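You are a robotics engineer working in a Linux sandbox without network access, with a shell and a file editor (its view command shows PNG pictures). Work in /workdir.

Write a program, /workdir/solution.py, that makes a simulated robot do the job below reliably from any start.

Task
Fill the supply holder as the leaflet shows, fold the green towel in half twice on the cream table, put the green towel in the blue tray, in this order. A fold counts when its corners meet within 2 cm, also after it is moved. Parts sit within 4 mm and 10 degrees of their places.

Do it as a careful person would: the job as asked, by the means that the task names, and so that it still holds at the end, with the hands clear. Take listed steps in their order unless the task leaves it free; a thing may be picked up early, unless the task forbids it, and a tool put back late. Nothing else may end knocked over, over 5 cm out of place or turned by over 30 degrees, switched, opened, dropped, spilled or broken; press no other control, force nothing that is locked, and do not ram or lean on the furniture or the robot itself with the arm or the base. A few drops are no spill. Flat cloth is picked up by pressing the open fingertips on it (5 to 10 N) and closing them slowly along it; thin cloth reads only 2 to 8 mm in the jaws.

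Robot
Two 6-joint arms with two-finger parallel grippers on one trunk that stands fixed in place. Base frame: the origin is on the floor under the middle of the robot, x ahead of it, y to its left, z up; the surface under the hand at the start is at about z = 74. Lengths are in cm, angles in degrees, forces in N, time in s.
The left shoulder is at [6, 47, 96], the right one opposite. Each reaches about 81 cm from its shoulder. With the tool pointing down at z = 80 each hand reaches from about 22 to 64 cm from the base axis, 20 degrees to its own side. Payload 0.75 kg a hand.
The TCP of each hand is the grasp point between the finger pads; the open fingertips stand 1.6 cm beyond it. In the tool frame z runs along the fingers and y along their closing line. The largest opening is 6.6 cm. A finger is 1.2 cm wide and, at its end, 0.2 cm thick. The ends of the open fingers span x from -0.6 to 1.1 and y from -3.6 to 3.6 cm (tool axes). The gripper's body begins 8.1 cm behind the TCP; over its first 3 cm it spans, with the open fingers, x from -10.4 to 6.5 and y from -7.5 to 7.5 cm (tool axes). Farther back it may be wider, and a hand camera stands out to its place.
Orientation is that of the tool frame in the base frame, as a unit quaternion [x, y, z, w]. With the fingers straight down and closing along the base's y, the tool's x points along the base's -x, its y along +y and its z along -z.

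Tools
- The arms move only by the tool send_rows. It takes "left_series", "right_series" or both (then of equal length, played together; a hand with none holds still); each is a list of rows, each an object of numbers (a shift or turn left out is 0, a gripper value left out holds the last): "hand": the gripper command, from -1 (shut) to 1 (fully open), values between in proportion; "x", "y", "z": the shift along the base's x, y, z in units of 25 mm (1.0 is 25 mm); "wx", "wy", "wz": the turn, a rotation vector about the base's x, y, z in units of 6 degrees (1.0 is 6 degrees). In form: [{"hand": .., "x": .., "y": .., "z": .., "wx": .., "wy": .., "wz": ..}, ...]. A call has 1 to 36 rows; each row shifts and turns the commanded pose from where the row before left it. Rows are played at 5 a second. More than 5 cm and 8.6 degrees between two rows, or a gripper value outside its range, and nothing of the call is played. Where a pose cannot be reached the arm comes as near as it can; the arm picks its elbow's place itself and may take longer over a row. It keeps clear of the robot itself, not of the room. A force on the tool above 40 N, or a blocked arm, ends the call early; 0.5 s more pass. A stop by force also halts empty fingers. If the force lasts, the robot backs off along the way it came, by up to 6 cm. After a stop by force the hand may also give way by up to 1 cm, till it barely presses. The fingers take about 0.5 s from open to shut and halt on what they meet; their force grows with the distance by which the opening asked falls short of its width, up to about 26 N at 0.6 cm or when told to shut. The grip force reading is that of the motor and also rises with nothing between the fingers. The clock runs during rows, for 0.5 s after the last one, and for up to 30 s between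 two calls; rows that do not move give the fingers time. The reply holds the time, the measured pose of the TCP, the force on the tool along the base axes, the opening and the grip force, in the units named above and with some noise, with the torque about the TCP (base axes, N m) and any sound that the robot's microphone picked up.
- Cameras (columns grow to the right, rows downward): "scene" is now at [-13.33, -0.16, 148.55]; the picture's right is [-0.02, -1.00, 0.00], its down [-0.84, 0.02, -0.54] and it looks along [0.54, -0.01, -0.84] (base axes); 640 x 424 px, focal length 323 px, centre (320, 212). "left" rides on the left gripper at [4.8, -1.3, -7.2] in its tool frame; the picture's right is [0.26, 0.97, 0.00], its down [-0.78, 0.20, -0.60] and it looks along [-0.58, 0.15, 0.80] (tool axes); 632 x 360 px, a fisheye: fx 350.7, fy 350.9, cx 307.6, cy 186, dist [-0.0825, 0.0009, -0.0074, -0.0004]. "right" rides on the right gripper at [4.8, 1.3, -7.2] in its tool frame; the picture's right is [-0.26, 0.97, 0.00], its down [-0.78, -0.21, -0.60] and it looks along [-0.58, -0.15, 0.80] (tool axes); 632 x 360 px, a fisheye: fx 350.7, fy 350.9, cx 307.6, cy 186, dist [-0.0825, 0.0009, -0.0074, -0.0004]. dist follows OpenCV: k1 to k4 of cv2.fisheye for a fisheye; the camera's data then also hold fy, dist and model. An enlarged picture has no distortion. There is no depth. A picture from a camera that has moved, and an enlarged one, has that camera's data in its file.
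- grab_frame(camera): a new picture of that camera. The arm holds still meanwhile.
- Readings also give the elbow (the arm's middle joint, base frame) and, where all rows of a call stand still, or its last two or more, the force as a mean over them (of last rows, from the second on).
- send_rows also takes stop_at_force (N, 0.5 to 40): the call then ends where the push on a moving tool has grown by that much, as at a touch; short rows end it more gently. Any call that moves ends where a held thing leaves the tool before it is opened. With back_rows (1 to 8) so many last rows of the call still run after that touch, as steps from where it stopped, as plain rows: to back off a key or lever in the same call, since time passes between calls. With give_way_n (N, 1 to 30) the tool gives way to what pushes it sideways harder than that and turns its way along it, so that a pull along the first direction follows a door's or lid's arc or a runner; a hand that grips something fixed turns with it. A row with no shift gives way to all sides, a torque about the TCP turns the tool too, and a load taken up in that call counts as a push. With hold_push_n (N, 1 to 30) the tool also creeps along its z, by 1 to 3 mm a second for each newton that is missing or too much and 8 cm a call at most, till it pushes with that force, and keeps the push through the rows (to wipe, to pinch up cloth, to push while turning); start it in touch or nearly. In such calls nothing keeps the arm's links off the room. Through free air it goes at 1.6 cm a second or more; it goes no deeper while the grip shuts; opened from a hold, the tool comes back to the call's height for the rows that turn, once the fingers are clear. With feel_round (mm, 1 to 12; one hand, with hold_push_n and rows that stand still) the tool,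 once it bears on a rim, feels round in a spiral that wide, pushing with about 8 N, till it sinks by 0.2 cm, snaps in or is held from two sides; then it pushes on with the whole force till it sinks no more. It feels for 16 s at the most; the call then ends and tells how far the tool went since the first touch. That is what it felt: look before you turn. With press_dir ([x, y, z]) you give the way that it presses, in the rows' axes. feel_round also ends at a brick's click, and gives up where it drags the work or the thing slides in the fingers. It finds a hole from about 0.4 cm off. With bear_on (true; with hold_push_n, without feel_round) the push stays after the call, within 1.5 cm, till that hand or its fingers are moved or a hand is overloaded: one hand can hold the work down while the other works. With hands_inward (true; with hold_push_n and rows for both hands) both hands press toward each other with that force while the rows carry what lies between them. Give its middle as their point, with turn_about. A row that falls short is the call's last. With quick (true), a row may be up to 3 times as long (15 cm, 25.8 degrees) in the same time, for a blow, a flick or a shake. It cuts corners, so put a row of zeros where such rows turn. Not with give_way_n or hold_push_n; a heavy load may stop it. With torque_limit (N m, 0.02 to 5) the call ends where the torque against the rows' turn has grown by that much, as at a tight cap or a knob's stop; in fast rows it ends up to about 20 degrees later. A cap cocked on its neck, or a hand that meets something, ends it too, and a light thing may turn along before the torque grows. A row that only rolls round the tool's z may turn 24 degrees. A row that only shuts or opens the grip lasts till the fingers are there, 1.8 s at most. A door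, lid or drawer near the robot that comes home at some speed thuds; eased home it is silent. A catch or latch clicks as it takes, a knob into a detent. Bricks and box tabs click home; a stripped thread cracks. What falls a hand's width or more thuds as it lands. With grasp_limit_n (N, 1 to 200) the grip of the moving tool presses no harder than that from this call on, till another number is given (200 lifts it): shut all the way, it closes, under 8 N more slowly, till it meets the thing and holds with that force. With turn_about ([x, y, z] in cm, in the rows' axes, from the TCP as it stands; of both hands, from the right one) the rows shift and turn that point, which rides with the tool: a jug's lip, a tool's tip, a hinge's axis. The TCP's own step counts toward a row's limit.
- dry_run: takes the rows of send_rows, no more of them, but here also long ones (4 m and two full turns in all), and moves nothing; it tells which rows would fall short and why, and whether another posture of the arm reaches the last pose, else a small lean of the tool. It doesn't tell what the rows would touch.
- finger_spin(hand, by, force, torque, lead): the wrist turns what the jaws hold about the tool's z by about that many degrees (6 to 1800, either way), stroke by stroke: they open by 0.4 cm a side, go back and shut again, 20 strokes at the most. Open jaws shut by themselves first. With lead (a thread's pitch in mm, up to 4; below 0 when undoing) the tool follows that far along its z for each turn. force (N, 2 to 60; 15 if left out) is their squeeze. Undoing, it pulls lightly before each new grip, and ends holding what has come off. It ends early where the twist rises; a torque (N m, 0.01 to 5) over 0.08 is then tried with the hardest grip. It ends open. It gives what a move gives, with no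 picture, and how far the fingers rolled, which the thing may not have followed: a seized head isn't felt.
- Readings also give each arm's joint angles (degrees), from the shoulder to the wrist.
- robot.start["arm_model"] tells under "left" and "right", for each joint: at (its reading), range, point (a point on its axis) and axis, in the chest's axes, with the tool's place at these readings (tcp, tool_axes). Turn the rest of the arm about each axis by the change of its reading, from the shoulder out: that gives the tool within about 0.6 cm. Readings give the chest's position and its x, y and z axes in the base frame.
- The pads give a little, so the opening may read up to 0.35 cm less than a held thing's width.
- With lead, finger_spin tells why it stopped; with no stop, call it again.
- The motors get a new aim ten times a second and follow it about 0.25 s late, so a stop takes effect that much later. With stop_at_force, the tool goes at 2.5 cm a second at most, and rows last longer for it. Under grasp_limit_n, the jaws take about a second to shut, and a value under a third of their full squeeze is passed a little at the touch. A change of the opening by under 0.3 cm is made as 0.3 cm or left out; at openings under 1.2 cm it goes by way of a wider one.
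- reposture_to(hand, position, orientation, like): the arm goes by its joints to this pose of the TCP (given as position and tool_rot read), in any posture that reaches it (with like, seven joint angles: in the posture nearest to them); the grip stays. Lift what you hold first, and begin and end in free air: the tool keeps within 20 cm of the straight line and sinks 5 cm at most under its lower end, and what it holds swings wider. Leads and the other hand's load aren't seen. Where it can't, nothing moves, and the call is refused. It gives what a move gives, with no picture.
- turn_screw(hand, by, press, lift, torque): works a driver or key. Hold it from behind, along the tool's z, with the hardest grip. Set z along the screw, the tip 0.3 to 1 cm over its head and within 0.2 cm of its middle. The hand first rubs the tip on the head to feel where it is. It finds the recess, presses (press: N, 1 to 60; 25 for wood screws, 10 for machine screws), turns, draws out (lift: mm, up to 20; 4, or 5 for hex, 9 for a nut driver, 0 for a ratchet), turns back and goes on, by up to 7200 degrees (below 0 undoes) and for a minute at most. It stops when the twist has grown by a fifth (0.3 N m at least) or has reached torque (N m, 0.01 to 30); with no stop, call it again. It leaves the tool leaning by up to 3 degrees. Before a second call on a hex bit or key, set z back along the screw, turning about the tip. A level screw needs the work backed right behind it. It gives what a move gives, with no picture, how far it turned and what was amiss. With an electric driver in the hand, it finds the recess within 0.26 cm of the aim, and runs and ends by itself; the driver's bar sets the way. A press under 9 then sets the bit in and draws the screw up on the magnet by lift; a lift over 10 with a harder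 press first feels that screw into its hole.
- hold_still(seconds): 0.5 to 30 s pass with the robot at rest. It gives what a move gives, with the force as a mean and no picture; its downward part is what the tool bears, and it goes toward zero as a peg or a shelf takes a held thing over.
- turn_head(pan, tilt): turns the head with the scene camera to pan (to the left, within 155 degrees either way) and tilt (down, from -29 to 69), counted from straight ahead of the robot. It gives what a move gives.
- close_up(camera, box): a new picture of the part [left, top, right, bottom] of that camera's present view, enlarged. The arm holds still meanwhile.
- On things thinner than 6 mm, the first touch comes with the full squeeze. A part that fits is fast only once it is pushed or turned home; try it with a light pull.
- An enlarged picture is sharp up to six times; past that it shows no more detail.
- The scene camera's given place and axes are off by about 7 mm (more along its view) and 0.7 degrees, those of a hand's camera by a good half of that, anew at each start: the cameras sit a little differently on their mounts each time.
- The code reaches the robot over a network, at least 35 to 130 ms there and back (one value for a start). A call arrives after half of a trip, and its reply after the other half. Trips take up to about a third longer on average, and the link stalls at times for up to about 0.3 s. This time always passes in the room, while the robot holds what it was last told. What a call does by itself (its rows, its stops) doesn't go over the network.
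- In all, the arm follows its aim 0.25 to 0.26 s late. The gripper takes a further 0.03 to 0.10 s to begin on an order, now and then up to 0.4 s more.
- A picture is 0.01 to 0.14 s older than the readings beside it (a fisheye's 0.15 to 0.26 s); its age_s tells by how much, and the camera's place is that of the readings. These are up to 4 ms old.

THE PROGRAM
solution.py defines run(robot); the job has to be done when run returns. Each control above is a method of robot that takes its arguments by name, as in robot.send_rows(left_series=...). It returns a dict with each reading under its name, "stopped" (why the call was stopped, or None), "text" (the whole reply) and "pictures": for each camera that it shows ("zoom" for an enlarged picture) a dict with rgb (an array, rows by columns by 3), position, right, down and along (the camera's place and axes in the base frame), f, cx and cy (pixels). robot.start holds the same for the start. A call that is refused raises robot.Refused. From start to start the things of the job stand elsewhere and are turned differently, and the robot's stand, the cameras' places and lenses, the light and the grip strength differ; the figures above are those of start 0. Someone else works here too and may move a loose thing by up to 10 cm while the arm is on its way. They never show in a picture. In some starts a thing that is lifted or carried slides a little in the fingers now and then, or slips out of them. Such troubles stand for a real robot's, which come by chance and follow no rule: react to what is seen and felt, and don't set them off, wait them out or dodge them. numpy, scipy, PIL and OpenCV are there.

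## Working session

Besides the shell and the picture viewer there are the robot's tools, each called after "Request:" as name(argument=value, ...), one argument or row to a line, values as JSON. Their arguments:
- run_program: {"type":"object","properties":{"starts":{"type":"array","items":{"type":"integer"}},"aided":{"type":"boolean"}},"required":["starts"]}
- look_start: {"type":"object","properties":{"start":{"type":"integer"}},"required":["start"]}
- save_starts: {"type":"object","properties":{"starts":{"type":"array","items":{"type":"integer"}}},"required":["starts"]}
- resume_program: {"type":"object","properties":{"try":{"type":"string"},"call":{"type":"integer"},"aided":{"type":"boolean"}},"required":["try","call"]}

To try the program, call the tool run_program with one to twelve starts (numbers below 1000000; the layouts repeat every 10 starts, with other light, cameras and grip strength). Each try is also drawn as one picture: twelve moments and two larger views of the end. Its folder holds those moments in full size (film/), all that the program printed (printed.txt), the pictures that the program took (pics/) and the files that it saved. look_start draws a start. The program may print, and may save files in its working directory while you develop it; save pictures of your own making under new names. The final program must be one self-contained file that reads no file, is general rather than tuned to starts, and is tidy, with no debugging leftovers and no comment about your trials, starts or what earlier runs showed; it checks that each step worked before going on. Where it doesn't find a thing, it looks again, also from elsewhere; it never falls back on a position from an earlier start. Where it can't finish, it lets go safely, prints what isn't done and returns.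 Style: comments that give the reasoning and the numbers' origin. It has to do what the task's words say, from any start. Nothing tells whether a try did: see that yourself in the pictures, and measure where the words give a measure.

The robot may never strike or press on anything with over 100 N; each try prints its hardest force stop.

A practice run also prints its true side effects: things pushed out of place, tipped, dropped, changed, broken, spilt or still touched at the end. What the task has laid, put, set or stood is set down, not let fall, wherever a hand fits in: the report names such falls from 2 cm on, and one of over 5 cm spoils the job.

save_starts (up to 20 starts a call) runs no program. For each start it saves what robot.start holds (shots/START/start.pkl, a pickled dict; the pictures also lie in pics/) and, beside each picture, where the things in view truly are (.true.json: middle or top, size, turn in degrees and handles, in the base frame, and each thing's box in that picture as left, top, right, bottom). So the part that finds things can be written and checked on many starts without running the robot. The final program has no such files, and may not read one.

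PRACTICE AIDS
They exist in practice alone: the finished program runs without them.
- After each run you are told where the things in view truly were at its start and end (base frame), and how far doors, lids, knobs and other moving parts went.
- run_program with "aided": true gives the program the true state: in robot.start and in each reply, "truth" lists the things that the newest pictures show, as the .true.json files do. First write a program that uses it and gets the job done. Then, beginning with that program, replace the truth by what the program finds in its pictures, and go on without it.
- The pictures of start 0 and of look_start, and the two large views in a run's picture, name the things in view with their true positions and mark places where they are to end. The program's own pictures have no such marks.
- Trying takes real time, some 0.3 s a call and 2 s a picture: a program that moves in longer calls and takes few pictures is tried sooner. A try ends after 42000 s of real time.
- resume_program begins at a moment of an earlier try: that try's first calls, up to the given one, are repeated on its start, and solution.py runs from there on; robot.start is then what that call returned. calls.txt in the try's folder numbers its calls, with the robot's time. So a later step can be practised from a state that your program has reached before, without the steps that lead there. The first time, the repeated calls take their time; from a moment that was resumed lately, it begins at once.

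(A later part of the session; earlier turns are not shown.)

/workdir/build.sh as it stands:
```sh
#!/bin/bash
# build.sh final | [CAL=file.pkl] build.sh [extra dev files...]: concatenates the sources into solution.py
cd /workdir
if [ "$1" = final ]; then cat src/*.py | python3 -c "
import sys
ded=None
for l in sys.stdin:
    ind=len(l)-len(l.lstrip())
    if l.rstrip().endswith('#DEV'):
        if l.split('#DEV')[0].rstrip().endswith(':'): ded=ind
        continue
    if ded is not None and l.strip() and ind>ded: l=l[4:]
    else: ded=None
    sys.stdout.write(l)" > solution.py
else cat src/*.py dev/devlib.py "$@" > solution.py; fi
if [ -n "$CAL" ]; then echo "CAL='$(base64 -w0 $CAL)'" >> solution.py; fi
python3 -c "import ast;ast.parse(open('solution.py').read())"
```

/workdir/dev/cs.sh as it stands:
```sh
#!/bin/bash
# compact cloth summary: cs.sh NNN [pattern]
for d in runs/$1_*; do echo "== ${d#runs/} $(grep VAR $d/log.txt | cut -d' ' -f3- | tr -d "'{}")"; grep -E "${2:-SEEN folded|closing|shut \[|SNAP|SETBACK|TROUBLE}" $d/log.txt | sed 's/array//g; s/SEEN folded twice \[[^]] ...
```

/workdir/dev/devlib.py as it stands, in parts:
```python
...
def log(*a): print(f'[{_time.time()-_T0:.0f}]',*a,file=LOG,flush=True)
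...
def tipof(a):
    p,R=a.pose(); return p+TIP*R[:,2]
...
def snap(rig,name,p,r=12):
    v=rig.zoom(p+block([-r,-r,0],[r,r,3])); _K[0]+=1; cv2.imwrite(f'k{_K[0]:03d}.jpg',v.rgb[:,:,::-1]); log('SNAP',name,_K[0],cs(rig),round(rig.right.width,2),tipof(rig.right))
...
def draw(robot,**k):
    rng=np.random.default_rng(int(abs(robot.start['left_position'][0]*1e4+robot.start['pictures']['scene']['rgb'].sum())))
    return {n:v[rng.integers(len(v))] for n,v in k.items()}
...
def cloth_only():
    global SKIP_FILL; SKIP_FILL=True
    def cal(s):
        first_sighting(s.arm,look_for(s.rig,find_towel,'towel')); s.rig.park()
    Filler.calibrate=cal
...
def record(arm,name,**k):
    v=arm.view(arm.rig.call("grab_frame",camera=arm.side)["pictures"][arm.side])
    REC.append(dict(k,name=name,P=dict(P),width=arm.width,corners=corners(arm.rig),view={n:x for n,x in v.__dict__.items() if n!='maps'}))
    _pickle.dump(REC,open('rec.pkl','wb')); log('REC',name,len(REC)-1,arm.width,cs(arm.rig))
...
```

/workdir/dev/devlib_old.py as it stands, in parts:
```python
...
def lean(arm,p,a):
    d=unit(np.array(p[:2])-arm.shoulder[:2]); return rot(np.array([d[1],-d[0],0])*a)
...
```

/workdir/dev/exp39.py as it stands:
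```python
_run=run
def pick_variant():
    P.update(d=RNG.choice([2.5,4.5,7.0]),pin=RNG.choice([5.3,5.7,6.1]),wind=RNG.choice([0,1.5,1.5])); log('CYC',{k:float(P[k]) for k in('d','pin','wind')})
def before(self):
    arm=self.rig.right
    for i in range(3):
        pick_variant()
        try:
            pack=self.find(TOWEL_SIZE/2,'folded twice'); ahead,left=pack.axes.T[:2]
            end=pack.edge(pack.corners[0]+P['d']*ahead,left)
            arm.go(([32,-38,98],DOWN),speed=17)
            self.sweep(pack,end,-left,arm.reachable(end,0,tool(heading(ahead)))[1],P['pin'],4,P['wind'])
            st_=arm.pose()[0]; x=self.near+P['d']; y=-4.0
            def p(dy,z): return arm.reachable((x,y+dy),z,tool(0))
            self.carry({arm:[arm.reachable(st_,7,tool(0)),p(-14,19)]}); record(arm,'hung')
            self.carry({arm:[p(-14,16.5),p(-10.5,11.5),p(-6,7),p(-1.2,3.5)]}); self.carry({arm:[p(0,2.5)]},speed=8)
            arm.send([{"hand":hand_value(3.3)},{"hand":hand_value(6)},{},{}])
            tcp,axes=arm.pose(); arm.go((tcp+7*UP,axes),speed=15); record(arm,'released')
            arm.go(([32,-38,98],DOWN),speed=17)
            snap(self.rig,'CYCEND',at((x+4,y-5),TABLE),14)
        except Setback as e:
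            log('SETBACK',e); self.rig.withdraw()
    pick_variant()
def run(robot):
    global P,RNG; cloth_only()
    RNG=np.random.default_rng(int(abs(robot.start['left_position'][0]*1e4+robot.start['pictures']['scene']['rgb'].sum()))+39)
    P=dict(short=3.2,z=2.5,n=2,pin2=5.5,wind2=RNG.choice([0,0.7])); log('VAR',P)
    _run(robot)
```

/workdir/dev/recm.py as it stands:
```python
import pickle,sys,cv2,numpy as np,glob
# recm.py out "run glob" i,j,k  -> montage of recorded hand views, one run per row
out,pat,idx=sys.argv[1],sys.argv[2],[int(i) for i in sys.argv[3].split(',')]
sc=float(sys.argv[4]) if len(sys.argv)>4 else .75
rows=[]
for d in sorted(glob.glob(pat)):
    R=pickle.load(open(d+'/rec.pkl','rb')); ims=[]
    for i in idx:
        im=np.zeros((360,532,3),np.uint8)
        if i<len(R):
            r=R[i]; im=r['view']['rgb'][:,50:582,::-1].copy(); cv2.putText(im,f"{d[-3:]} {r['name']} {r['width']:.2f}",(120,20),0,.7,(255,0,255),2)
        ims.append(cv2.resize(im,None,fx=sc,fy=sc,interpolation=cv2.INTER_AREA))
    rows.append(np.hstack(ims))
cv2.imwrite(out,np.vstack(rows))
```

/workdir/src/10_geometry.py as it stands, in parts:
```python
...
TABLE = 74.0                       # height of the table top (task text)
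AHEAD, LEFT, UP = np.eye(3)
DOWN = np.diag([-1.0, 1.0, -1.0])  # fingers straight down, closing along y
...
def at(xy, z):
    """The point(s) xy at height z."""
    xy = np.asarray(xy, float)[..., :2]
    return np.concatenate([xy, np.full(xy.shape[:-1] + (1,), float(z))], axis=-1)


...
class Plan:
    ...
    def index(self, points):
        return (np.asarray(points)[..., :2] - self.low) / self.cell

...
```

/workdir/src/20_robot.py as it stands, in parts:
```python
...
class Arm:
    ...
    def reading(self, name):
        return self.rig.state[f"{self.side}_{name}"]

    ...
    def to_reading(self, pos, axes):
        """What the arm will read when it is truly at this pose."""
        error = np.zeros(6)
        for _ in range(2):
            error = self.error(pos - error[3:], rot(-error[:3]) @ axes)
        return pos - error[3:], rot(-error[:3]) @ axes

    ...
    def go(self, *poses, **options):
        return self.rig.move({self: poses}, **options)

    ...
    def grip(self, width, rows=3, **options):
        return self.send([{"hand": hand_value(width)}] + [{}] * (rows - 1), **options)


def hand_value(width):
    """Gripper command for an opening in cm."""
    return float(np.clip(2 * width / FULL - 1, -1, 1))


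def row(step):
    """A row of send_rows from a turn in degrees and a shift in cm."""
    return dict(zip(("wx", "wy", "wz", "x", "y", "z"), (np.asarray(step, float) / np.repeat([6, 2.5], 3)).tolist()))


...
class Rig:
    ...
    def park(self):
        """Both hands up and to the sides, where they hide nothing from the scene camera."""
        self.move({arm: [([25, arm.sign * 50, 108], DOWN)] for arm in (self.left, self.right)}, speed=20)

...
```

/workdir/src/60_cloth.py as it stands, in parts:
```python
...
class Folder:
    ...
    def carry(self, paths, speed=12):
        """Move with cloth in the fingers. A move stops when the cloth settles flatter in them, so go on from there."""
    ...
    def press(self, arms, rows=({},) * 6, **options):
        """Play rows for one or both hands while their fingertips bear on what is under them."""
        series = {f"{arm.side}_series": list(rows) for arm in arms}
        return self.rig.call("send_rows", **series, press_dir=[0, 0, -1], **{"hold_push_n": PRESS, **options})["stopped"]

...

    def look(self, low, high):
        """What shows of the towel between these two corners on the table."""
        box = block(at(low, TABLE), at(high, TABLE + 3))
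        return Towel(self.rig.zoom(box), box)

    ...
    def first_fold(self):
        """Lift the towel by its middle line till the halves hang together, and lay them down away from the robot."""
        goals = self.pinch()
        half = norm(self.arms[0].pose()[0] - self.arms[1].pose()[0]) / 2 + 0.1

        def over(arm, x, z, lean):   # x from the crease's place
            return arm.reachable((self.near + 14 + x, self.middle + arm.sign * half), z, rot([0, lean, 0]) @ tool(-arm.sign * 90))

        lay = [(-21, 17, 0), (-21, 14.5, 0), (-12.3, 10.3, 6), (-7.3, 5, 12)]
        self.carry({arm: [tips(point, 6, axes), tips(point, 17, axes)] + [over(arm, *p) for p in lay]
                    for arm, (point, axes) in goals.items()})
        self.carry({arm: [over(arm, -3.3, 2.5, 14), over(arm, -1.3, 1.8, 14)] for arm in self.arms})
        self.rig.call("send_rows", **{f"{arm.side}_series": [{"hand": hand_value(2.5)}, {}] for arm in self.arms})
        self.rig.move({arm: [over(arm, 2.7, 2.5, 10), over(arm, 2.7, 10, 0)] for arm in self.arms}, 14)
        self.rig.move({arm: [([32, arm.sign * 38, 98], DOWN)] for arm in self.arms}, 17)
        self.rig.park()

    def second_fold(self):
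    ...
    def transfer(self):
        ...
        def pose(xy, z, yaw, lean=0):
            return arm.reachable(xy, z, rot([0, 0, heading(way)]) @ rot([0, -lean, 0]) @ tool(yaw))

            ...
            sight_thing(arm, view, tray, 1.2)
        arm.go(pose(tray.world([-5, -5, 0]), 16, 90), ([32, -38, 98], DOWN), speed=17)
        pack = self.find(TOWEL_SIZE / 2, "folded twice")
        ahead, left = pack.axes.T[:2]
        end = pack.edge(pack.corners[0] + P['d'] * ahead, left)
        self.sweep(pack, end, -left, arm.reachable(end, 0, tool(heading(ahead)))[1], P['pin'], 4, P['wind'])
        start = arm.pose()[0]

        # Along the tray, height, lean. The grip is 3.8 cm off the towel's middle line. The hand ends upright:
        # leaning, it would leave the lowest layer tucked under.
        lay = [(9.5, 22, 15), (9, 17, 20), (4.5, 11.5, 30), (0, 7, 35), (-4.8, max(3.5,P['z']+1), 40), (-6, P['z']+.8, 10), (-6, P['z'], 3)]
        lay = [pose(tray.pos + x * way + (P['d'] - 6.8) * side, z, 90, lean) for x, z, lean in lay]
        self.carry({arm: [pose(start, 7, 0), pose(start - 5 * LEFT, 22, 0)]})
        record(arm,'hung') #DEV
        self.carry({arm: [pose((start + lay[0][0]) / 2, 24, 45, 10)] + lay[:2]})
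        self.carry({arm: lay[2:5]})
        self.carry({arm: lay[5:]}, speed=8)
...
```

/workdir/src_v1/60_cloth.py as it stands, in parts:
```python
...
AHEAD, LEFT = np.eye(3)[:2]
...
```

View /tmp/m.png

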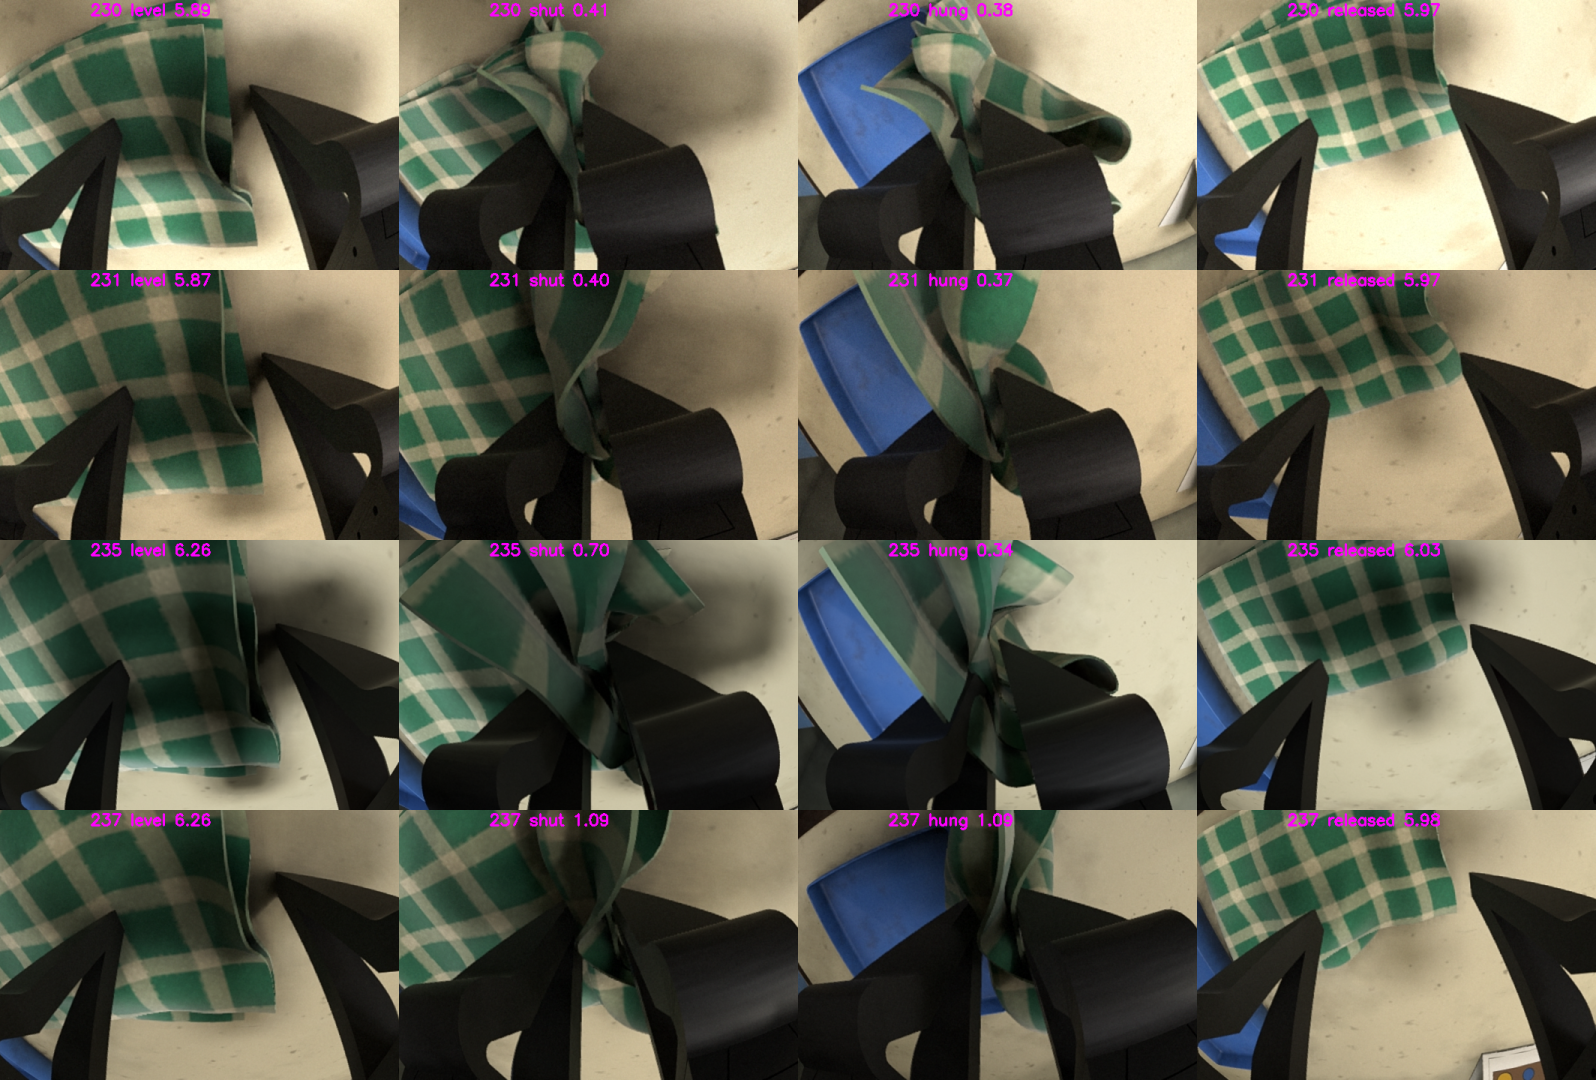

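```bash
cd /workdir && grep -E "SEEN|sight |PINCH|REC|dragged|SNAP" runs/068_start230/log.txt | cut -c1-40 | tr '\n' ';'; echo; head -3 runs/068_start230/calls.txt; awk 'NR%12==0' runs/068_start230/calls.txt | cut -c1-70; which gcc g++ cc clang; python3 -c "import mujoco" ; python3 -c "import numba"
```

```text
[40] sight left 0.98 [ 4.78 -4.72 -3.18 ;[51] SEEN flat [28.7  40.38] [ 26.4  21.;[74] sight right 0.98 [ 1.74  1.41 -1.78;[85] sight right 0.98 [ 0.06 -0.02 -0.03;[95] sight right 0.98 [ 0.07 -0.02 -0.02;[108] sight left 0.98 [ 0.54  0.17 -0.15;[113] sight right 0.97 [-0.07 -0.32  0.0;[217] PINCH [ 2.6 -2.1  2.7 -1.9];[304] SEEN folded once [15.28 40.13] [ 3;[346] REC level 0 6.21 [33.1, 22.5, 74.1;[375] REC shut 1 0.68 [32.9, 22.0, 74.1];[410] dragged 30 [30.5, 1.2, 74.2]+[[3.5;[507] SEEN folded twice [14.9 20.2] [ 30;[510] SEEN folded twice [14.9 20.2] [ 30;[554] REC level 2 5.89 [30.5, 1.3, 74.2];[594] REC shut 3 0.41 [31.0, -2.6, 75.2];[622] REC hung 4 0.38 [33.6, -17.2, 91.9;[684] REC released 5 5.97 [32.1, 1.2, 74;[693] SNAP CYCEND 6 [32.1, 1.2, 74.1]+[[;[696] SEEN folded twice [15.56 19.19] [ ;[756] REC level 6 6.43 [32.1, 1.1, 74.1];[817] REC shut 7 0.73 [31.8, -2.2, 76.5];[853] REC hung 8 0.43 [32.6, -16.7, 93.6;[917] REC released 9 6.05 [32.0, 2.9, 74;[925] SNAP CYCEND 8 [32.0, 2.9, 74.1]+[[;[927] SEEN folded twice [15.23 19.19] [ ;[968] REC level 10 5.89 [31.9, 2.9, 74.3;[1021] REC shut 11 0.65 [33.0, 0.6, 75.2;[1058] REC hung 12 0.35 [33.1, -16.2, 91;[1121] REC released 13 5.97 [31.5, 0.5, ;[1128] SNAP CYCEND 10 [31.5, 0.5, 74.1]+;[1163] SEEN folded twice [14.8 18.9] [ 3;[1226] REC level 14 5.83 [31.4, 0.5, 74.;[1273] REC shut 15 0.65 [31.8, -0.3, 75.;[1304] REC hung 16 0.38 [31.7, -6.7, 94.;[1396] SNAP laid 14 [37.1, -39.7, 77.2]+;[1426] SNAP END 15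 [36.2, -40.6, 74.7]+[;
1 3.6 s send_rows
2 4.8 s turn_head
3 5.9 s hold_still
12 12.4 s hold_still
24 27.0 s hold_still
36 37.7 s send_rows
48 49.5 s send_rows
60 79.2 s send_rows
72 94.0 s send_rows
84 110.5 s close_up
96 128.2 s send_rows
108 142.8 s send_rows
120 158.6 s send_rows
132 171.6 s send_rows
144 189.0 s send_rows
156 201.3 s hold_still
168 215.5 s grab_frame
180 239.1 s send_rowswhich: no gcc in (/usr/local/sbin:/usr/local/bin:/usr/sbin:/usr/bin:/sbin:/bin)
which: no g++ in (/usr/local/sbin:/usr/local/bin:/usr/sbin:/usr/bin:/sbin:/bin)
which: no cc in (/usr/local/sbin:/usr/local/bin:/usr/sbin:/usr/bin:/sbin:/bin)
which: no clang in (/usr/local/sbin:/usr/local/bin:/usr/sbin:/usr/bin:/sbin:/bin)
Traceback (most recent call last):
  File "<string>", line 1, in <module>
    import numba
ModuleNotFoundError: No module named 'numba'
```

```bash
cd /workdir && python3 - <<'E'
s=open('src/60_cloth.py').read()
a=s.index('        # Along the tray, height, lean.'); b=s.index("        self.rig.park()\n        snap(self.rig,'END'")
s=s[:a]+'''        lay = [(9.5, 22, 15), (9, 17, 20), (4.5, 11.5, 25), (0, 7, 25), (-3.9, 3.5, 15), (-4.7, 2, 0)]   # along the tray, height, lean
        lay = [pose(tray.pos + x * way + (P['d'] - 6.8) * side, z, 90, lean) for x, z, lean in lay]
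        self.carry({arm: [pose(start, 7, 0), pose(start - 5 * LEFT, 22, 0)]})
        record(arm,'hung') #DEV
        self.carry({arm: [pose((start + lay[0][0]) / 2, 24, 45, 10)] + lay[:2]})
        self.carry({arm: lay[2:5]})
        self.carry({arm: lay[5:]}, speed=8)
        self.let_out(way)
'''+s[b:]
s=s.replace('''    def look(self, low''','''    def let_out(self, inward):
        """Undo a sweep: the inner finger pins the layers, so that none slips back while the hem unrolls."""
        arm = self.rig.right
        self.press([arm], [{}] * 6, hold_push_n=6, bear_on=True)
        record(arm,'pinned'); log('   tip',tipof(arm),arm.reading('force')) #DEV
        self.press([arm], [{"hand": hand_value(w), **row(np.r_[0, 0, 0, -0.38 * inward])} for w in np.linspace(1.1, 6.4, 8)] + [{}] * 2,
                   hold_push_n=6, bear_on=True)
        record(arm,'opened'); log('   tip',tipof(arm),arm.reading('force'),self.rig.state['stopped']) #DEV
        tcp, axes = arm.pose()
        arm.go((tcp + 7 * UP, axes), (tcp + 18 * UP, axes), speed=15)

    def look(self, low''')
open('src/60_cloth.py','w').write(s)
s=open('dev/exp39.py').read()
s=s.replace("d=RNG.choice([2.5,4.5,7.0]),pin=RNG.choice([5.3,5.7,6.1]),wind=RNG.choice([0,1.5,1.5])","d=RNG.choice([2.0,3.0]),pin=RNG.choice([5.7,6.1]),wind=1.5").replace("range(3)","range(2)")
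a=s.index("            self.carry({arm:[p(-14,16.5)"); b=s.index("            arm.go(([32,-38,98],DOWN),speed=17)\n            snap")
s=s[:a]+"            self.carry({arm:[p(-14,16.5),p(-10.5,11.5),p(-6,7),p(-1.2,3.5)]}); self.carry({arm:[p(-0.3,1.6)]},speed=8)\n            self.let_out(-LEFT)\n"+s[b:]
s=s.replace("wind2=RNG.choice([0,0.7])","wind2=0.3").replace("            snap(self.rig,'CYCEND',at((x+4,y-5),TABLE),14)\n","")
open('dev/exp40.py','w').write(s)
E
./build.sh dev/exp40.py && python3 dev/mock.py
```

```text
All done.
mock ok, calls 122
```

Request:
run_program(
  starts=[230,232,235,237],
  aided=true,
)

```text
start 230: the program ran to its end; ended at 226 s after 168 calls; force stops 0; side effects: none; picture: runs/069_start230/film.png
truly, at the start (base frame, cm): green wire spool middle [43.4, 43.2, 75.5], turned -92.0 degrees; red wire spool middle [40.3, 54.5, 75.5], turned -176.0 degrees; black wire spool middle [36.3, 27.5, 75.5], turned -26.0 degrees; glue bottle middle [49.8, 50.3, 77.9], turned -51.0 degrees; blue fuse jar middle [36.3, 34.7, 76.1], turned -118.0 degrees; yellow grease pot middle [34.6, 42.6, 75.6], turned 12.0 degrees; green towel middle [42.1, 2.2, 74.1], its own corners [[26.1, 21.8, 74.1], [29.5, -18.2, 74.1], [57.2, -16.9, 74.1], [53.8, 23.1, 74.1]], 100% lying open; cream table top [60.0, 1.5, 74.0], turned -90.0 degrees; towel tray top [45.0, -33.0, 74.4], turned -90.0 degrees; blue tray middle [45.0, -33.0, 75.7], turned -90.0 degrees; leaflet middle [75.4, 29.7, 87.3], turned -102.0 degrees
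truly, at the end (base frame, cm): green wire spool middle [43.4, 43.2, 75.5], turned -92.0 degrees; red wire spool middle [40.3, 54.5, 75.5], turned -176.0 degrees; black wire spool middle [36.3, 27.5, 75.5], turned -26.0 degrees; glue bottle middle [49.8, 50.3, 77.9], turned -51.0 degrees; blue fuse jar middle [36.3, 34.7, 76.1], turned -118.0 degrees; yellow grease pot middle [34.6, 42.6, 75.6], turned 12.0 degrees; green towel middle [44.1, -34.2, 75.2], its own corners [[38.9, -40.9, 74.5], [37.7, -39.9, 74.5], [36.9, -39.6, 74.9], [39.5, -39.5, 75.2]], 23% lying open; cream table top [60.0, 1.5, 74.0], turned -90.0 degrees; towel tray top [45.0, -33.0, 74.4], turned -90.0 degrees; blue tray middle [45.0, -33.0, 75.7], turned -90.0 degrees
All done.

start 232: the program ran to its end; ended at 220 s after 167 calls; force stops 0; side effects: none; picture: runs/069_start232/film.png
truly, at the start (base frame, cm): green wire spool middle [55.9, 51.4, 75.5], turned 69.0 degrees; red wire spool middle [49.5, 28.3, 75.5], turned -66.0 degrees; black wire spool middle [38.4, 42.5, 75.5], turned -151.0 degrees; glue bottle middle [38.4, 33.8, 77.9], turned 66.0 degrees; blue fuse jar middle [33.7, 53.8, 76.1], turned 80.0 degrees; yellow grease pot middle [43.2, 53.1, 75.6], turned -28.0 degrees; green towel middle [51.9, 0.5, 74.1], its own corners [[34.6, 18.9, 74.1], [40.8, -20.7, 74.1], [68.3, -17.5, 74.1], [62.1, 22.1, 74.1]], 100% lying open; cream table top [65.0, 1.5, 74.0], turned -90.0 degrees; towel tray top [50.0, -33.0, 74.4], turned -90.0 degrees; blue tray middle [50.0, -33.0, 75.7], turned -90.0 degrees
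truly, at the end (base frame, cm): green wire spool middle [55.9, 51.4, 75.5], turned 69.0 degrees; red wire spool middle [49.5, 28.3, 75.5], turned -66.0 degrees; black wire spool middle [38.4, 42.5, 75.5], turned -151.0 degrees; glue bottle middle [38.4, 33.8, 77.9], turned 66.0 degrees; blue fuse jar middle [33.7, 53.8, 76.1], turned 80.0 degrees; yellow grease pot middle [43.2, 53.1, 75.6], turned -28.0 degrees; green towel middle [49.5, -34.2, 75.1], its own corners [[43.6, -39.9, 74.5], [42.6, -40.0, 74.5], [41.4, -39.4, 74.6], [43.7, -39.5, 74.6]], 25% lying open; cream table top [65.0, 1.5, 74.0], turned -90.0 degrees; towel tray top [50.0, -33.0, 74.4], turned -90.0 degrees
All done.

start 235: the program ran to its end; ended at 226 s after 167 calls; force stops 0; side effects: none; picture: runs/069_start235/film.png
truly, at the start (base frame, cm): green wire spool middle [48.8, 53.8, 75.5], turned -96.0 degrees; red wire spool middle [43.6, 30.4, 75.5], turned 112.0 degrees; black wire spool middle [36.6, 29.2, 75.5], turned -179.0 degrees; glue bottle middle [39.0, 47.2, 77.9], turned -130.0 degrees; blue fuse jar middle [27.7, 30.0, 76.1], turned -71.0 degrees; yellow grease pot middle [38.2, 39.0, 75.6], turned 31.0 degrees; green towel middle [50.7, 0.0, 74.1], its own corners [[35.8, 20.4, 74.1], [37.0, -19.7, 74.1], [64.7, -19.9, 74.1], [63.5, 20.2, 74.1]], 100% lying open; cream table top [60.0, 1.5, 74.0], turned -90.0 degrees; towel tray top [45.0, -33.0, 74.4], turned -90.0 degrees; blue tray middle [45.0, -33.0, 75.7], turned -90.0 degrees; leaflet middle [80.8, 35.4, 87.3], turned -95.0 degrees
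truly, at the end (base frame, cm): green wire spool middle [48.8, 53.8, 75.5], turned -96.0 degrees; red wire spool middle [43.6, 30.4, 75.5], turned 112.0 degrees; black wire spool middle [36.6, 29.2, 75.5], turned -179.0 degrees; glue bottle middle [39.0, 47.2, 77.9], turned -130.0 degrees; blue fuse jar middle [27.7, 30.0, 76.1], turned -71.0 degrees; yellow grease pot middle [38.2, 39.0, 75.6], turned 31.0 degrees; green towel middle [44.6, -34.0, 75.1], its own corners [[38.5, -40.0, 74.5], [37.1, -40.3, 74.5], [36.3, -39.5, 75.0], [39.0, -37.6, 74.5]], 26% lying open; cream table top [60.0, 1.5, 74.0], turned -90.0 degrees; towel tray top [45.0, -33.0, 74.4], turned -90.0 degrees; blue tray middle [45.0, -33.0, 75.7], turned -90.0 degrees
All done.

start 237: the program ran to its end; ended at 227 s after 168 calls; force stops 0; side effects: none; picture: runs/069_start237/film.png
truly, at the start (base frame, cm): green wire spool middle [46.6, 47.5, 75.5], turned 171.0 degrees; red wire spool middle [42.5, 29.1, 75.5], turned -100.0 degrees; black wire spool middle [51.5, 30.7, 75.5], turned -166.0 degrees; glue bottle middle [49.1, 37.0, 77.9], turned -175.0 degrees; blue fuse jar middle [42.7, 37.4, 76.1], turned 32.0 degrees; yellow grease pot middle [62.8, 51.9, 75.6], turned 32.0 degrees; green towel middle [52.9, -1.1, 74.1], its own corners [[37.2, 18.7, 74.1], [40.0, -21.3, 74.1], [67.7, -20.4, 74.1], [64.9, 19.6, 74.1]], 100% lying open; cream table top [70.0, 1.5, 74.0], turned -90.0 degrees; towel tray top [55.0, -33.0, 74.4], turned -90.0 degrees; blue tray middle [55.0, -33.0, 75.7], turned -90.0 degrees
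truly, at the end (base frame, cm): green wire spool middle [46.6, 47.5, 75.5], turned 171.0 degrees; red wire spool middle [42.5, 29.1, 75.5], turned -100.0 degrees; black wire spool middle [51.5, 30.7, 75.5], turned -166.0 degrees; glue bottle middle [49.1, 37.0, 77.9], turned -175.0 degrees; blue fuse jar middle [42.7, 37.4, 76.1], turned 32.0 degrees; yellow grease pot middle [62.8, 51.9, 75.6], turned 32.0 degrees; green towel middle [56.2, -34.6, 75.0], its own corners [[48.3, -40.2, 74.6], [47.7, -40.3, 74.9], [47.1, -39.5, 77.5], [49.1, -39.0, 75.7]], 26% lying open; cream table top [70.0, 1.5, 74.0], turned -90.0 degrees; towel tray top [55.0, -33.0, 74.4], turned -90.0 degrees
All done.
```

```bash
cd /workdir && dev/cs.sh 069 "SEEN folded|CYC |REC (shut|hung|pinned|opened)|closing|SNAP END|SETBACK|TROUBLE" 120 | awk '!s[$0]++' | sed 's/REC //'; python3 dev/recm.py /tmp/m.png "runs/069_*" 2,3,4,5,6 .6
```

```text
== 069_start230 short: 3.2, z: 2.5, n: 2, pin2: 5.5, wind2: 0.3
S1 [33.0,22.4,74.2]+[[-0.3,-40.1,0.0],[0.2,-41.4,-0.1],[0.5,-1.5,-0.1]] max 41.4 top 75.8
shut 1 0.78 [32.8,22.1,74.2]+[[1.9,-36.4,3.5],[3.6,-39.2,0.2],[0.5,-1.3,-0.1]] max 39.4 top 77.7
S2 [31.0,1.4,74.3]+[[0.6,-0.2,0.1],[0.8,-0.5,0.3],[0.7,-1.1,-0.2]] max 1.3 top 76.4
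CYC {'d': 2.0,'pin': 5.7,'wind': 1.5}
shut 3 0.78 [30.6,-3.5,75.0]+[[0.7,0.0,0.3],[0.7,0.3,1.4],[0.8,-0.3,-0.8]] max 2.3 top 77.7
hung 4 0.62 [32.1,-18.0,92.1]+[[0.8,0.0,0.3],[0.9,0.1,1.4],[0.8,-0.2,-0.7]] max 2.1 top 94.7
pinned 5 0.62 [32.1,-3.1,75.1]+[[0.7,0.0,0.4],[0.7,0.1,1.5],[0.8,-0.2,-0.7]] max 2.2 top 77.8
opened 6 6.4 [32.5,0.5,74.1]+[[0.7,0.0,0.2],[1.0,-0.2,0.5],[1.0,-1.1,0.0]] max 1.5 top 76.7
CYC {'d': 3.0,'pin': 6.1,'wind': 1.5}
S2 [32.5,1.0,74.1]+[[0.7,-0.1,0.2],[1.1,-0.2,0.4],[0.9,-1.3,0.0]] max 1.6 top 76.7
shut 8 0.78 [31.7,-4.3,75.1]+[[0.9,0.1,-0.3],[1.2,0.1,-0.2],[0.7,-0.2,-0.8]] max 1.2 top 77.3
hung 9 0.62 [31.9,-17.1,93.7]+[[0.9,0.1,-0.3],[1.1,0.1,-0.3],[0.7,-0.3,-1.0]] max 1.3 top 95.2
pinned 10 0.62 [31.9,-2.9,75.3]+[[0.8,0.0,-0.3],[1.1,0.1,-0.2],[0.7,-0.4,-1.0]] max 1.3 top 76.9
opened 11 6.4 [31.8,-0.2,74.3]+[[0.9,0.5,0.3],[1.3,0.5,0.5],[0.9,-2.9,-0.2]] max 3.5 top 76.3
CYC {'d': 3.0,'pin': 5.7,'wind': 1.5}
S2 [31.7,-0.2,74.3]+[[0.9,0.4,0.2],[1.3,0.5,0.5],[0.9,-3.0,-0.2]] max 3.6 top 76.2
shut 13 0.65 [31.5,-4.5,74.1]+[[0.7,0.0,0.3],[1.1,0.2,0.7],[1.1,-0.5,0.7]] max 1.4 top 77.6
hung 14 0.62 [31.9,-10.9,93.7]+[[0.7,0.1,0.2],[1.1,0.3,0.7],[1.1,-0.4,0.6]] max 1.3 top 97.2
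pinned 15 0.59 [39.8,-40.2,75.3]+[[-0.2,0.8,0.1],[-0.2,1.3,0.6],[0.6,1.2,0.4]] max 1.4 top 78.6
opened 16 6.4 [40.4,-41.1,74.7]+[[-1.0,0.9,0.2],[-1.3,1.2,0.7],[0.2,1.8,0.4]] max 1.9 top 77.8
SNAP END 10 [38.9,-40.9,74.5]+[[-1.2,1.0,0.0],[-2.0,1.3,0.4],[0.6,1.4,0.7]] max 2.6 top 77.5 6.37 [ 25.18 -49.78 106.94]
== 069_start232 short: 3.2, z: 2.5, n: 2, pin2: 5.5, wind2: 0.3
S1 [33.6,22.6,74.1]+[[-0.9,-40.1,0.1],[-0.4,-41.6,0.0],[0.1,-1.5,0.0]] max 41.6 top 75.6
shut 1 0.3 [33.3,21.8,74.1]+[[1.9,-38.2,2.6],[3.0,-39.1,0.0],[0.2,-1.5,0.0]] max 39.2 top 77.2
S2 [32.3,0.0,74.2]+[[-0.7,-0.9,0.3],[-0.3,-0.8,0.6],[0.2,-1.4,-0.1]] max 1.4 top 76.3
shut 3 0.68 [32.6,-5.2,75.1]+[[-0.6,0.2,0.4],[-0.5,0.5,1.9],[0.1,-0.2,-1.0]] max 3.0 top 78.0
hung 4 0.5 [32.8,-20.2,92.2]+[[-0.5,0.2,0.4],[-0.2,0.4,2.1],[0.1,-0.1,-0.9]] max 3.1 top 94.9
pinned 5 0.5 [32.2,-5.1,75.3]+[[-0.5,0.1,0.4],[-0.3,0.3,2.1],[0.2,-0.1,-0.9]] max 3.1 top 77.9
opened 6 6.45 [32.2,-2.5,74.7]+[[-0.3,0.3,0.5],[0.1,0.5,1.2],[0.2,-2.2,-0.6]] max 3.2 top 76.6
S2 [32.1,-2.7,74.1]+[[-0.3,0.9,0.3],[0.2,1.3,0.9],[0.4,-2.0,0.0]] max 3.4 top 76.3
shut 8 0.68 [31.5,-6.8,75.0]+[[-0.2,0.2,-0.2],[0.3,0.5,0.4],[0.1,-0.1,0.0]] max 0.8 top 78.1
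hung 9 0.65 [32.0,-19.9,92.1]+[[-0.2,0.3,-0.1],[0.3,0.5,0.6],[0.1,-0.1,0.1]] max 0.9 top 94.6
pinned 10 0.65 [32.0,-4.9,75.1]+[[-0.2,0.3,-0.1],[0.3,0.5,0.6],[0.2,-0.1,0.1]] max 0.9 top 78.0
opened 11 6.45 [32.3,-2.9,74.1]+[[0.1,1.1,0.0],[0.7,1.9,0.5],[0.4,-0.1,0.2]] max 2.1 top 76.6
S2 [32.3,-2.9,74.1]+[[0.1,1.1,0.0],[0.7,2.4,0.4],[0.3,-0.3,0.0]] max 2.8 top 76.4
shut 13 0.85 [32.0,-6.2,74.4]+[[0.0,0.1,0.1],[0.5,0.2,0.2],[0.3,0.0,0.6]] max 0.7 top 77.6
hung 14 0.72 [32.5,-12.2,94.2]+[[0.0,0.1,0.1],[0.5,0.2,0.2],[0.3,0.0,0.6]] max 0.7 top 97.4
pinned 15 0.7 [45.3,-40.2,75.1]+[[-0.1,0.0,0.0],[-0.3,0.6,0.2],[0.1,0.3,0.6]] max 0.7 top 78.3
opened 16 6.45 [44.3,-40.3,74.5]+[[-1.4,-0.1,0.0],[-1.8,0.5,0.4],[0.1,0.4,0.1]] max 1.9 top 77.3
SNAP END 10 [43.6,-39.9,74.5]+[[-1.0,-0.1,0.0],[-2.2,0.5,0.1],[0.1,0.4,0.1]] max 2.3 top 77.1 6.42 [ 25.37 -49.76 107.14
== 069_start235 short: 3.2, z: 2.5, n: 2, pin2: 5.5, wind2: 0.3
S1 [33.2,22.4,74.1]+[[-0.1,-40.1,0.1],[1.1,-41.6,0.0],[0.1,-1.5,0.0]] max 41.6 top 75.8
shut 1 0.29 [32.9,21.7,74.1]+[[3.2,-37.9,2.9],[6.1,-39.3,0.0],[0.2,-1.5,0.0]] max 39.8 top 77.4
S2 [32.6,0.8,74.2]+[[-0.8,-0.5,0.2],[0.1,-0.1,0.5],[0.2,-1.5,-0.1]] max 1.5 top 76.5
CYC {'d': 2.0,'pin': 6.1,'wind': 1.5}
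shut 3 0.86 [32.8,-4.4,75.1]+[[-0.7,0.0,0.4],[-0.1,0.2,0.6],[0.2,-0.2,-1.0]] max 1.7 top 78.1
hung 4 0.64 [33.7,-19.5,92.4]+[[-0.7,0.1,0.4],[0.0,0.2,0.6],[0.1,0.0,-0.9]] max 1.5 top 95.2
pinned 5 0.64 [33.4,-4.3,75.2]+[[-0.7,0.0,0.4],[-0.1,0.1,0.8],[0.1,0.0,-0.8]] max 1.6 top 78.0
opened 6 6.42 [33.6,-0.8,74.1]+[[-0.7,0.0,0.2],[0.1,0.0,0.5],[1.1,-2.6,0.0]] max 3.2 top 76.5
S2 [33.6,-0.3,74.1]+[[-0.6,-0.1,0.1],[0.2,-0.1,0.4],[1.2,-2.9,0.0]] max 3.3 top 76.6
shut 8 0.74 [32.8,-5.6,74.6]+[[-0.3,0.1,0.6],[0.4,0.2,0.4],[0.1,-0.1,-0.3]] max 1.0 top 78.0
hung 9 0.61 [33.2,-19.7,91.7]+[[-0.3,0.2,0.8],[0.4,0.3,0.6],[0.0,-0.1,-0.3]] max 1.2 top 94.0
pinned 10 0.61 [33.1,-4.4,74.7]+[[-0.4,0.1,0.8],[0.3,0.2,0.7],[0.0,-0.1,-0.4]] max 1.3 top 77.1
opened 11 6.48 [33.2,-1.4,74.1]+[[-0.6,0.2,0.3],[0.2,0.2,0.7],[0.0,-3.0,0.0]] max 3.3 top 76.9
S2 [33.1,-1.4,74.2]+[[-0.6,0.2,0.3],[0.2,0.1,0.5],[0.0,-2.9,-0.1]] max 3.2 top 76.5
shut 13 0.85 [32.6,-6.1,74.4]+[[-0.6,0.2,0.2],[0.2,0.2,0.5],[1.5,-0.2,-0.3]] max 2.2 top 77.8
hung 14 0.78 [32.8,-12.3,94.4]+[[-0.6,0.1,0.2],[0.2,0.2,0.4],[1.4,-0.3,-0.5]] max 2.2 top 97.6
pinned 15 0.77 [40.2,-39.7,75.0]+[[-0.2,-0.5,0.3],[-0.2,0.3,0.5],[0.1,1.6,-0.5]] max 2.3 top 78.2
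opened 16 6.42 [38.8,-40.1,74.5]+[[-1.6,-0.3,0.0],[-1.8,0.4,0.5],[0.6,2.4,0.0]] max 3.5 top 77.0
SNAP END 10 [38.5,-40.0,74.5]+[[-1.4,-0.3,0.0],[-2.2,0.5,0.5],[0.5,2.4,0.0]] max 3.3 top 76.9 6.38 [ 25.3 -49.8 106.84]
== 069_start237 short: 3.2, z: 2.5, n: 2, pin2: 5.5, wind2: 0.3
S1 [38.4,22.4,74.1]+[[-0.1,-40.0,0.2],[0.2,-41.4,0.1],[0.0,-1.4,0.0]] max 41.4 top 75.7
shut 1 0.61 [38.1,21.8,74.1]+[[3.2,-37.0,3.1],[4.4,-39.3,0.8],[0.0,-1.3,0.0]] max 39.6 top 77.2
S2 [35.8,0.3,74.1]+[[0.2,-0.4,0.2],[-0.1,-1.4,1.6],[0.1,-1.4,0.0]] max 2.1 top 76.2
shut 3 0.51 [36.4,-5.4,74.4]+[[0.4,0.0,0.3],[-0.4,-0.5,2.9],[-0.1,-0.1,-0.2]] max 3.1 top 78.1
hung 4 0.51 [36.6,-19.8,91.1]+[[0.4,0.0,0.3],[-0.2,-0.7,2.8],[-0.1,-0.1,-0.1]] max 3.0 top 94.2
pinned 5 0.51 [37.4,-4.7,74.6]+[[0.4,0.0,0.3],[-0.3,-0.9,2.8],[0.0,0.1,0.0]] max 3.0 top 77.8
opened 6 6.49 [37.8,-1.2,74.5]+[[0.2,0.0,0.3],[0.3,0.2,2.3],[0.1,-2.3,0.7]] max 3.0 top 76.8
S2 [37.9,-0.8,74.1]+[[0.2,0.0,0.3],[0.3,0.2,2.2],[-0.2,-2.3,1.0]] max 2.8 top 76.3
shut 8 0.71 [37.2,-4.4,75.3]+[[0.2,0.3,0.4],[-0.2,-0.7,3.9],[0.6,-0.4,0.3]] max 4.0 top 79.2
hung 9 0.51 [37.1,-19.9,92.0]+[[0.2,0.4,0.4],[0.4,-0.7,3.8],[0.7,-0.1,0.2]] max 3.9 top 95.8
pinned 10 0.51 [37.5,-4.6,75.5]+[[0.1,0.3,0.5],[0.1,-0.9,3.8],[0.7,-0.1,0.2]] max 3.9 top 79.3
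opened 11 6.49 [38.0,-1.2,74.1]+[[0.0,0.1,0.5],[0.2,0.4,2.3],[0.6,-2.4,0.9]] max 3.2 top 76.4
S2 [38.1,-0.9,74.1]+[[-0.1,0.1,0.5],[0.1,0.2,2.3],[0.4,-2.5,0.8]] max 3.1 top 76.4
shut 13 0.85 [38.0,-5.1,74.9]+[[-0.3,0.3,0.1],[0.3,0.8,3.0],[1.1,-0.1,0.8]] max 3.1 top 78.3
hung 14 0.65 [38.3,-10.5,96.3]+[[-0.3,0.3,0.2],[0.4,0.4,3.2],[1.2,0.0,0.8]] max 3.2 top 99.8
pinned 15 0.51 [50.5,-39.4,75.6]+[[-0.1,-0.4,0.1],[-0.4,0.2,3.1],[0.1,1.1,0.6]] max 3.1 top 78.9
opened 16 6.43 [48.9,-40.2,74.5]+[[-0.3,-0.1,0.2],[-0.8,0.5,3.1],[0.9,1.5,1.2]] max 3.2 top 77.6
SNAP END 10 [48.3,-40.2,74.6]+[[-0.6,-0.1,0.3],[-1.2,0.7,2.9],[0.8,1.2,1.1]] max 3.2 top 77.5 6.39 [ 24.98 -50.04 107.04
```

View /tmp/m.png

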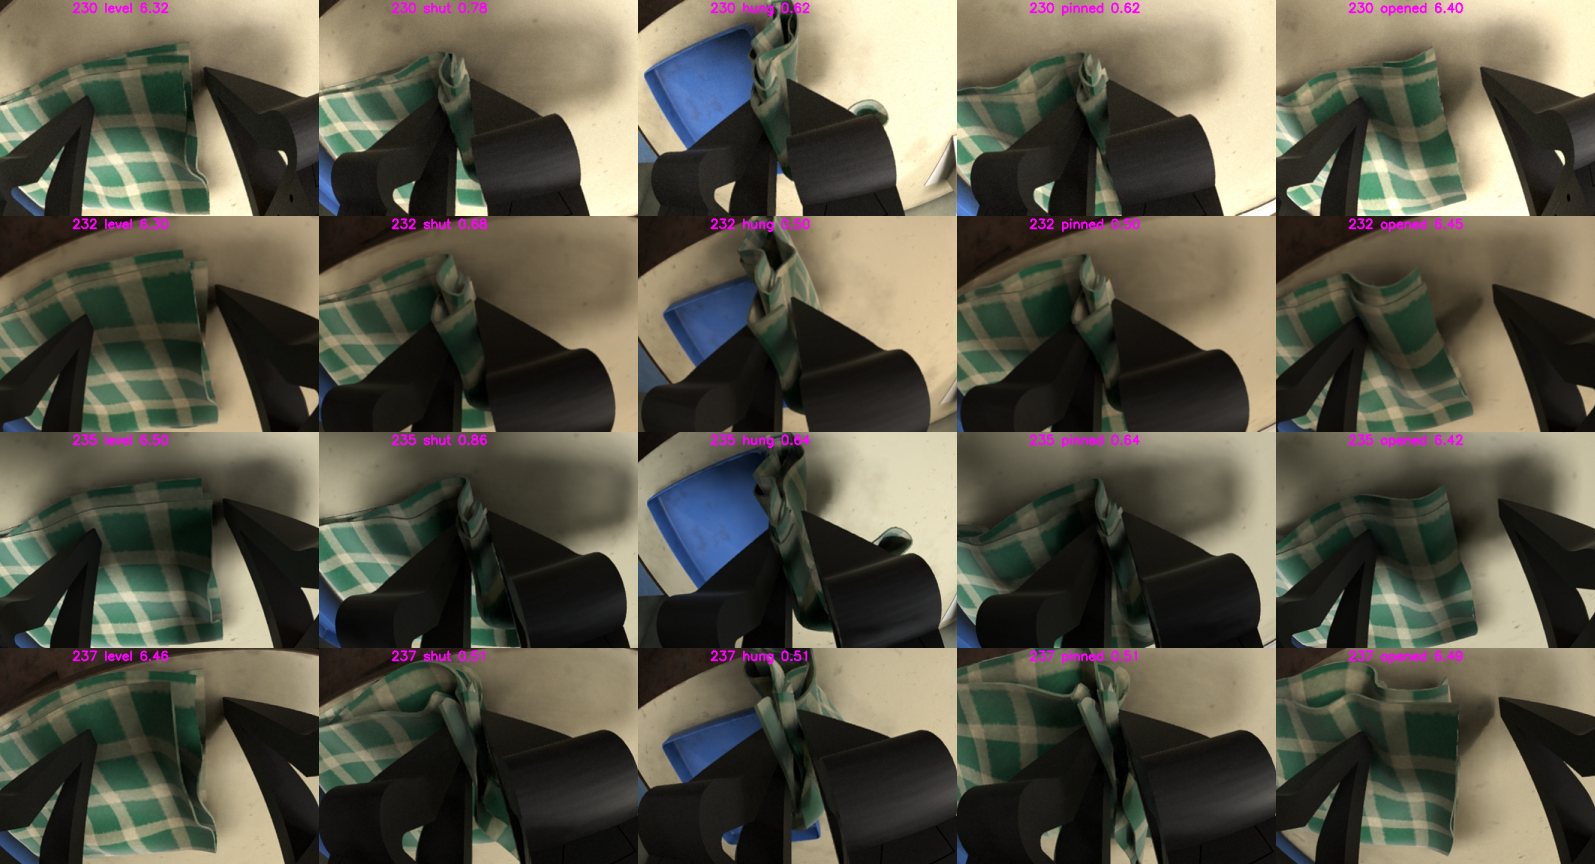

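```bash
cd /workdir && python3 - <<'E'
s=open('src/60_cloth.py').read()
s=s.replace("-0.38 * inward","0.37 * inward")
s=s.replace("(0, 7, 25), (-3.9, 3.5, 15), (-4.7, 2, 0)]","(-1, 7, 25), (-7.5, 3.8, 10), (-9.2, 2, 0)]")
open('src/60_cloth.py','w').write(s)
open('dev/exp41.py','w').write('''_run=run
def run(robot):
    global P; cloth_only()
    P=draw(robot,short=[3.1],pin2=[5.5],wind2=[0.3],d=[2.2,2.8],pin=[5.7,6.0],wind=[1.5]); log('VAR',{k:P[k] for k in('d','pin')})
    _run(robot)
''')
E
./build.sh dev/exp41.py && python3 dev/mock.py
```

```text
All done.
mock ok, calls 78
```

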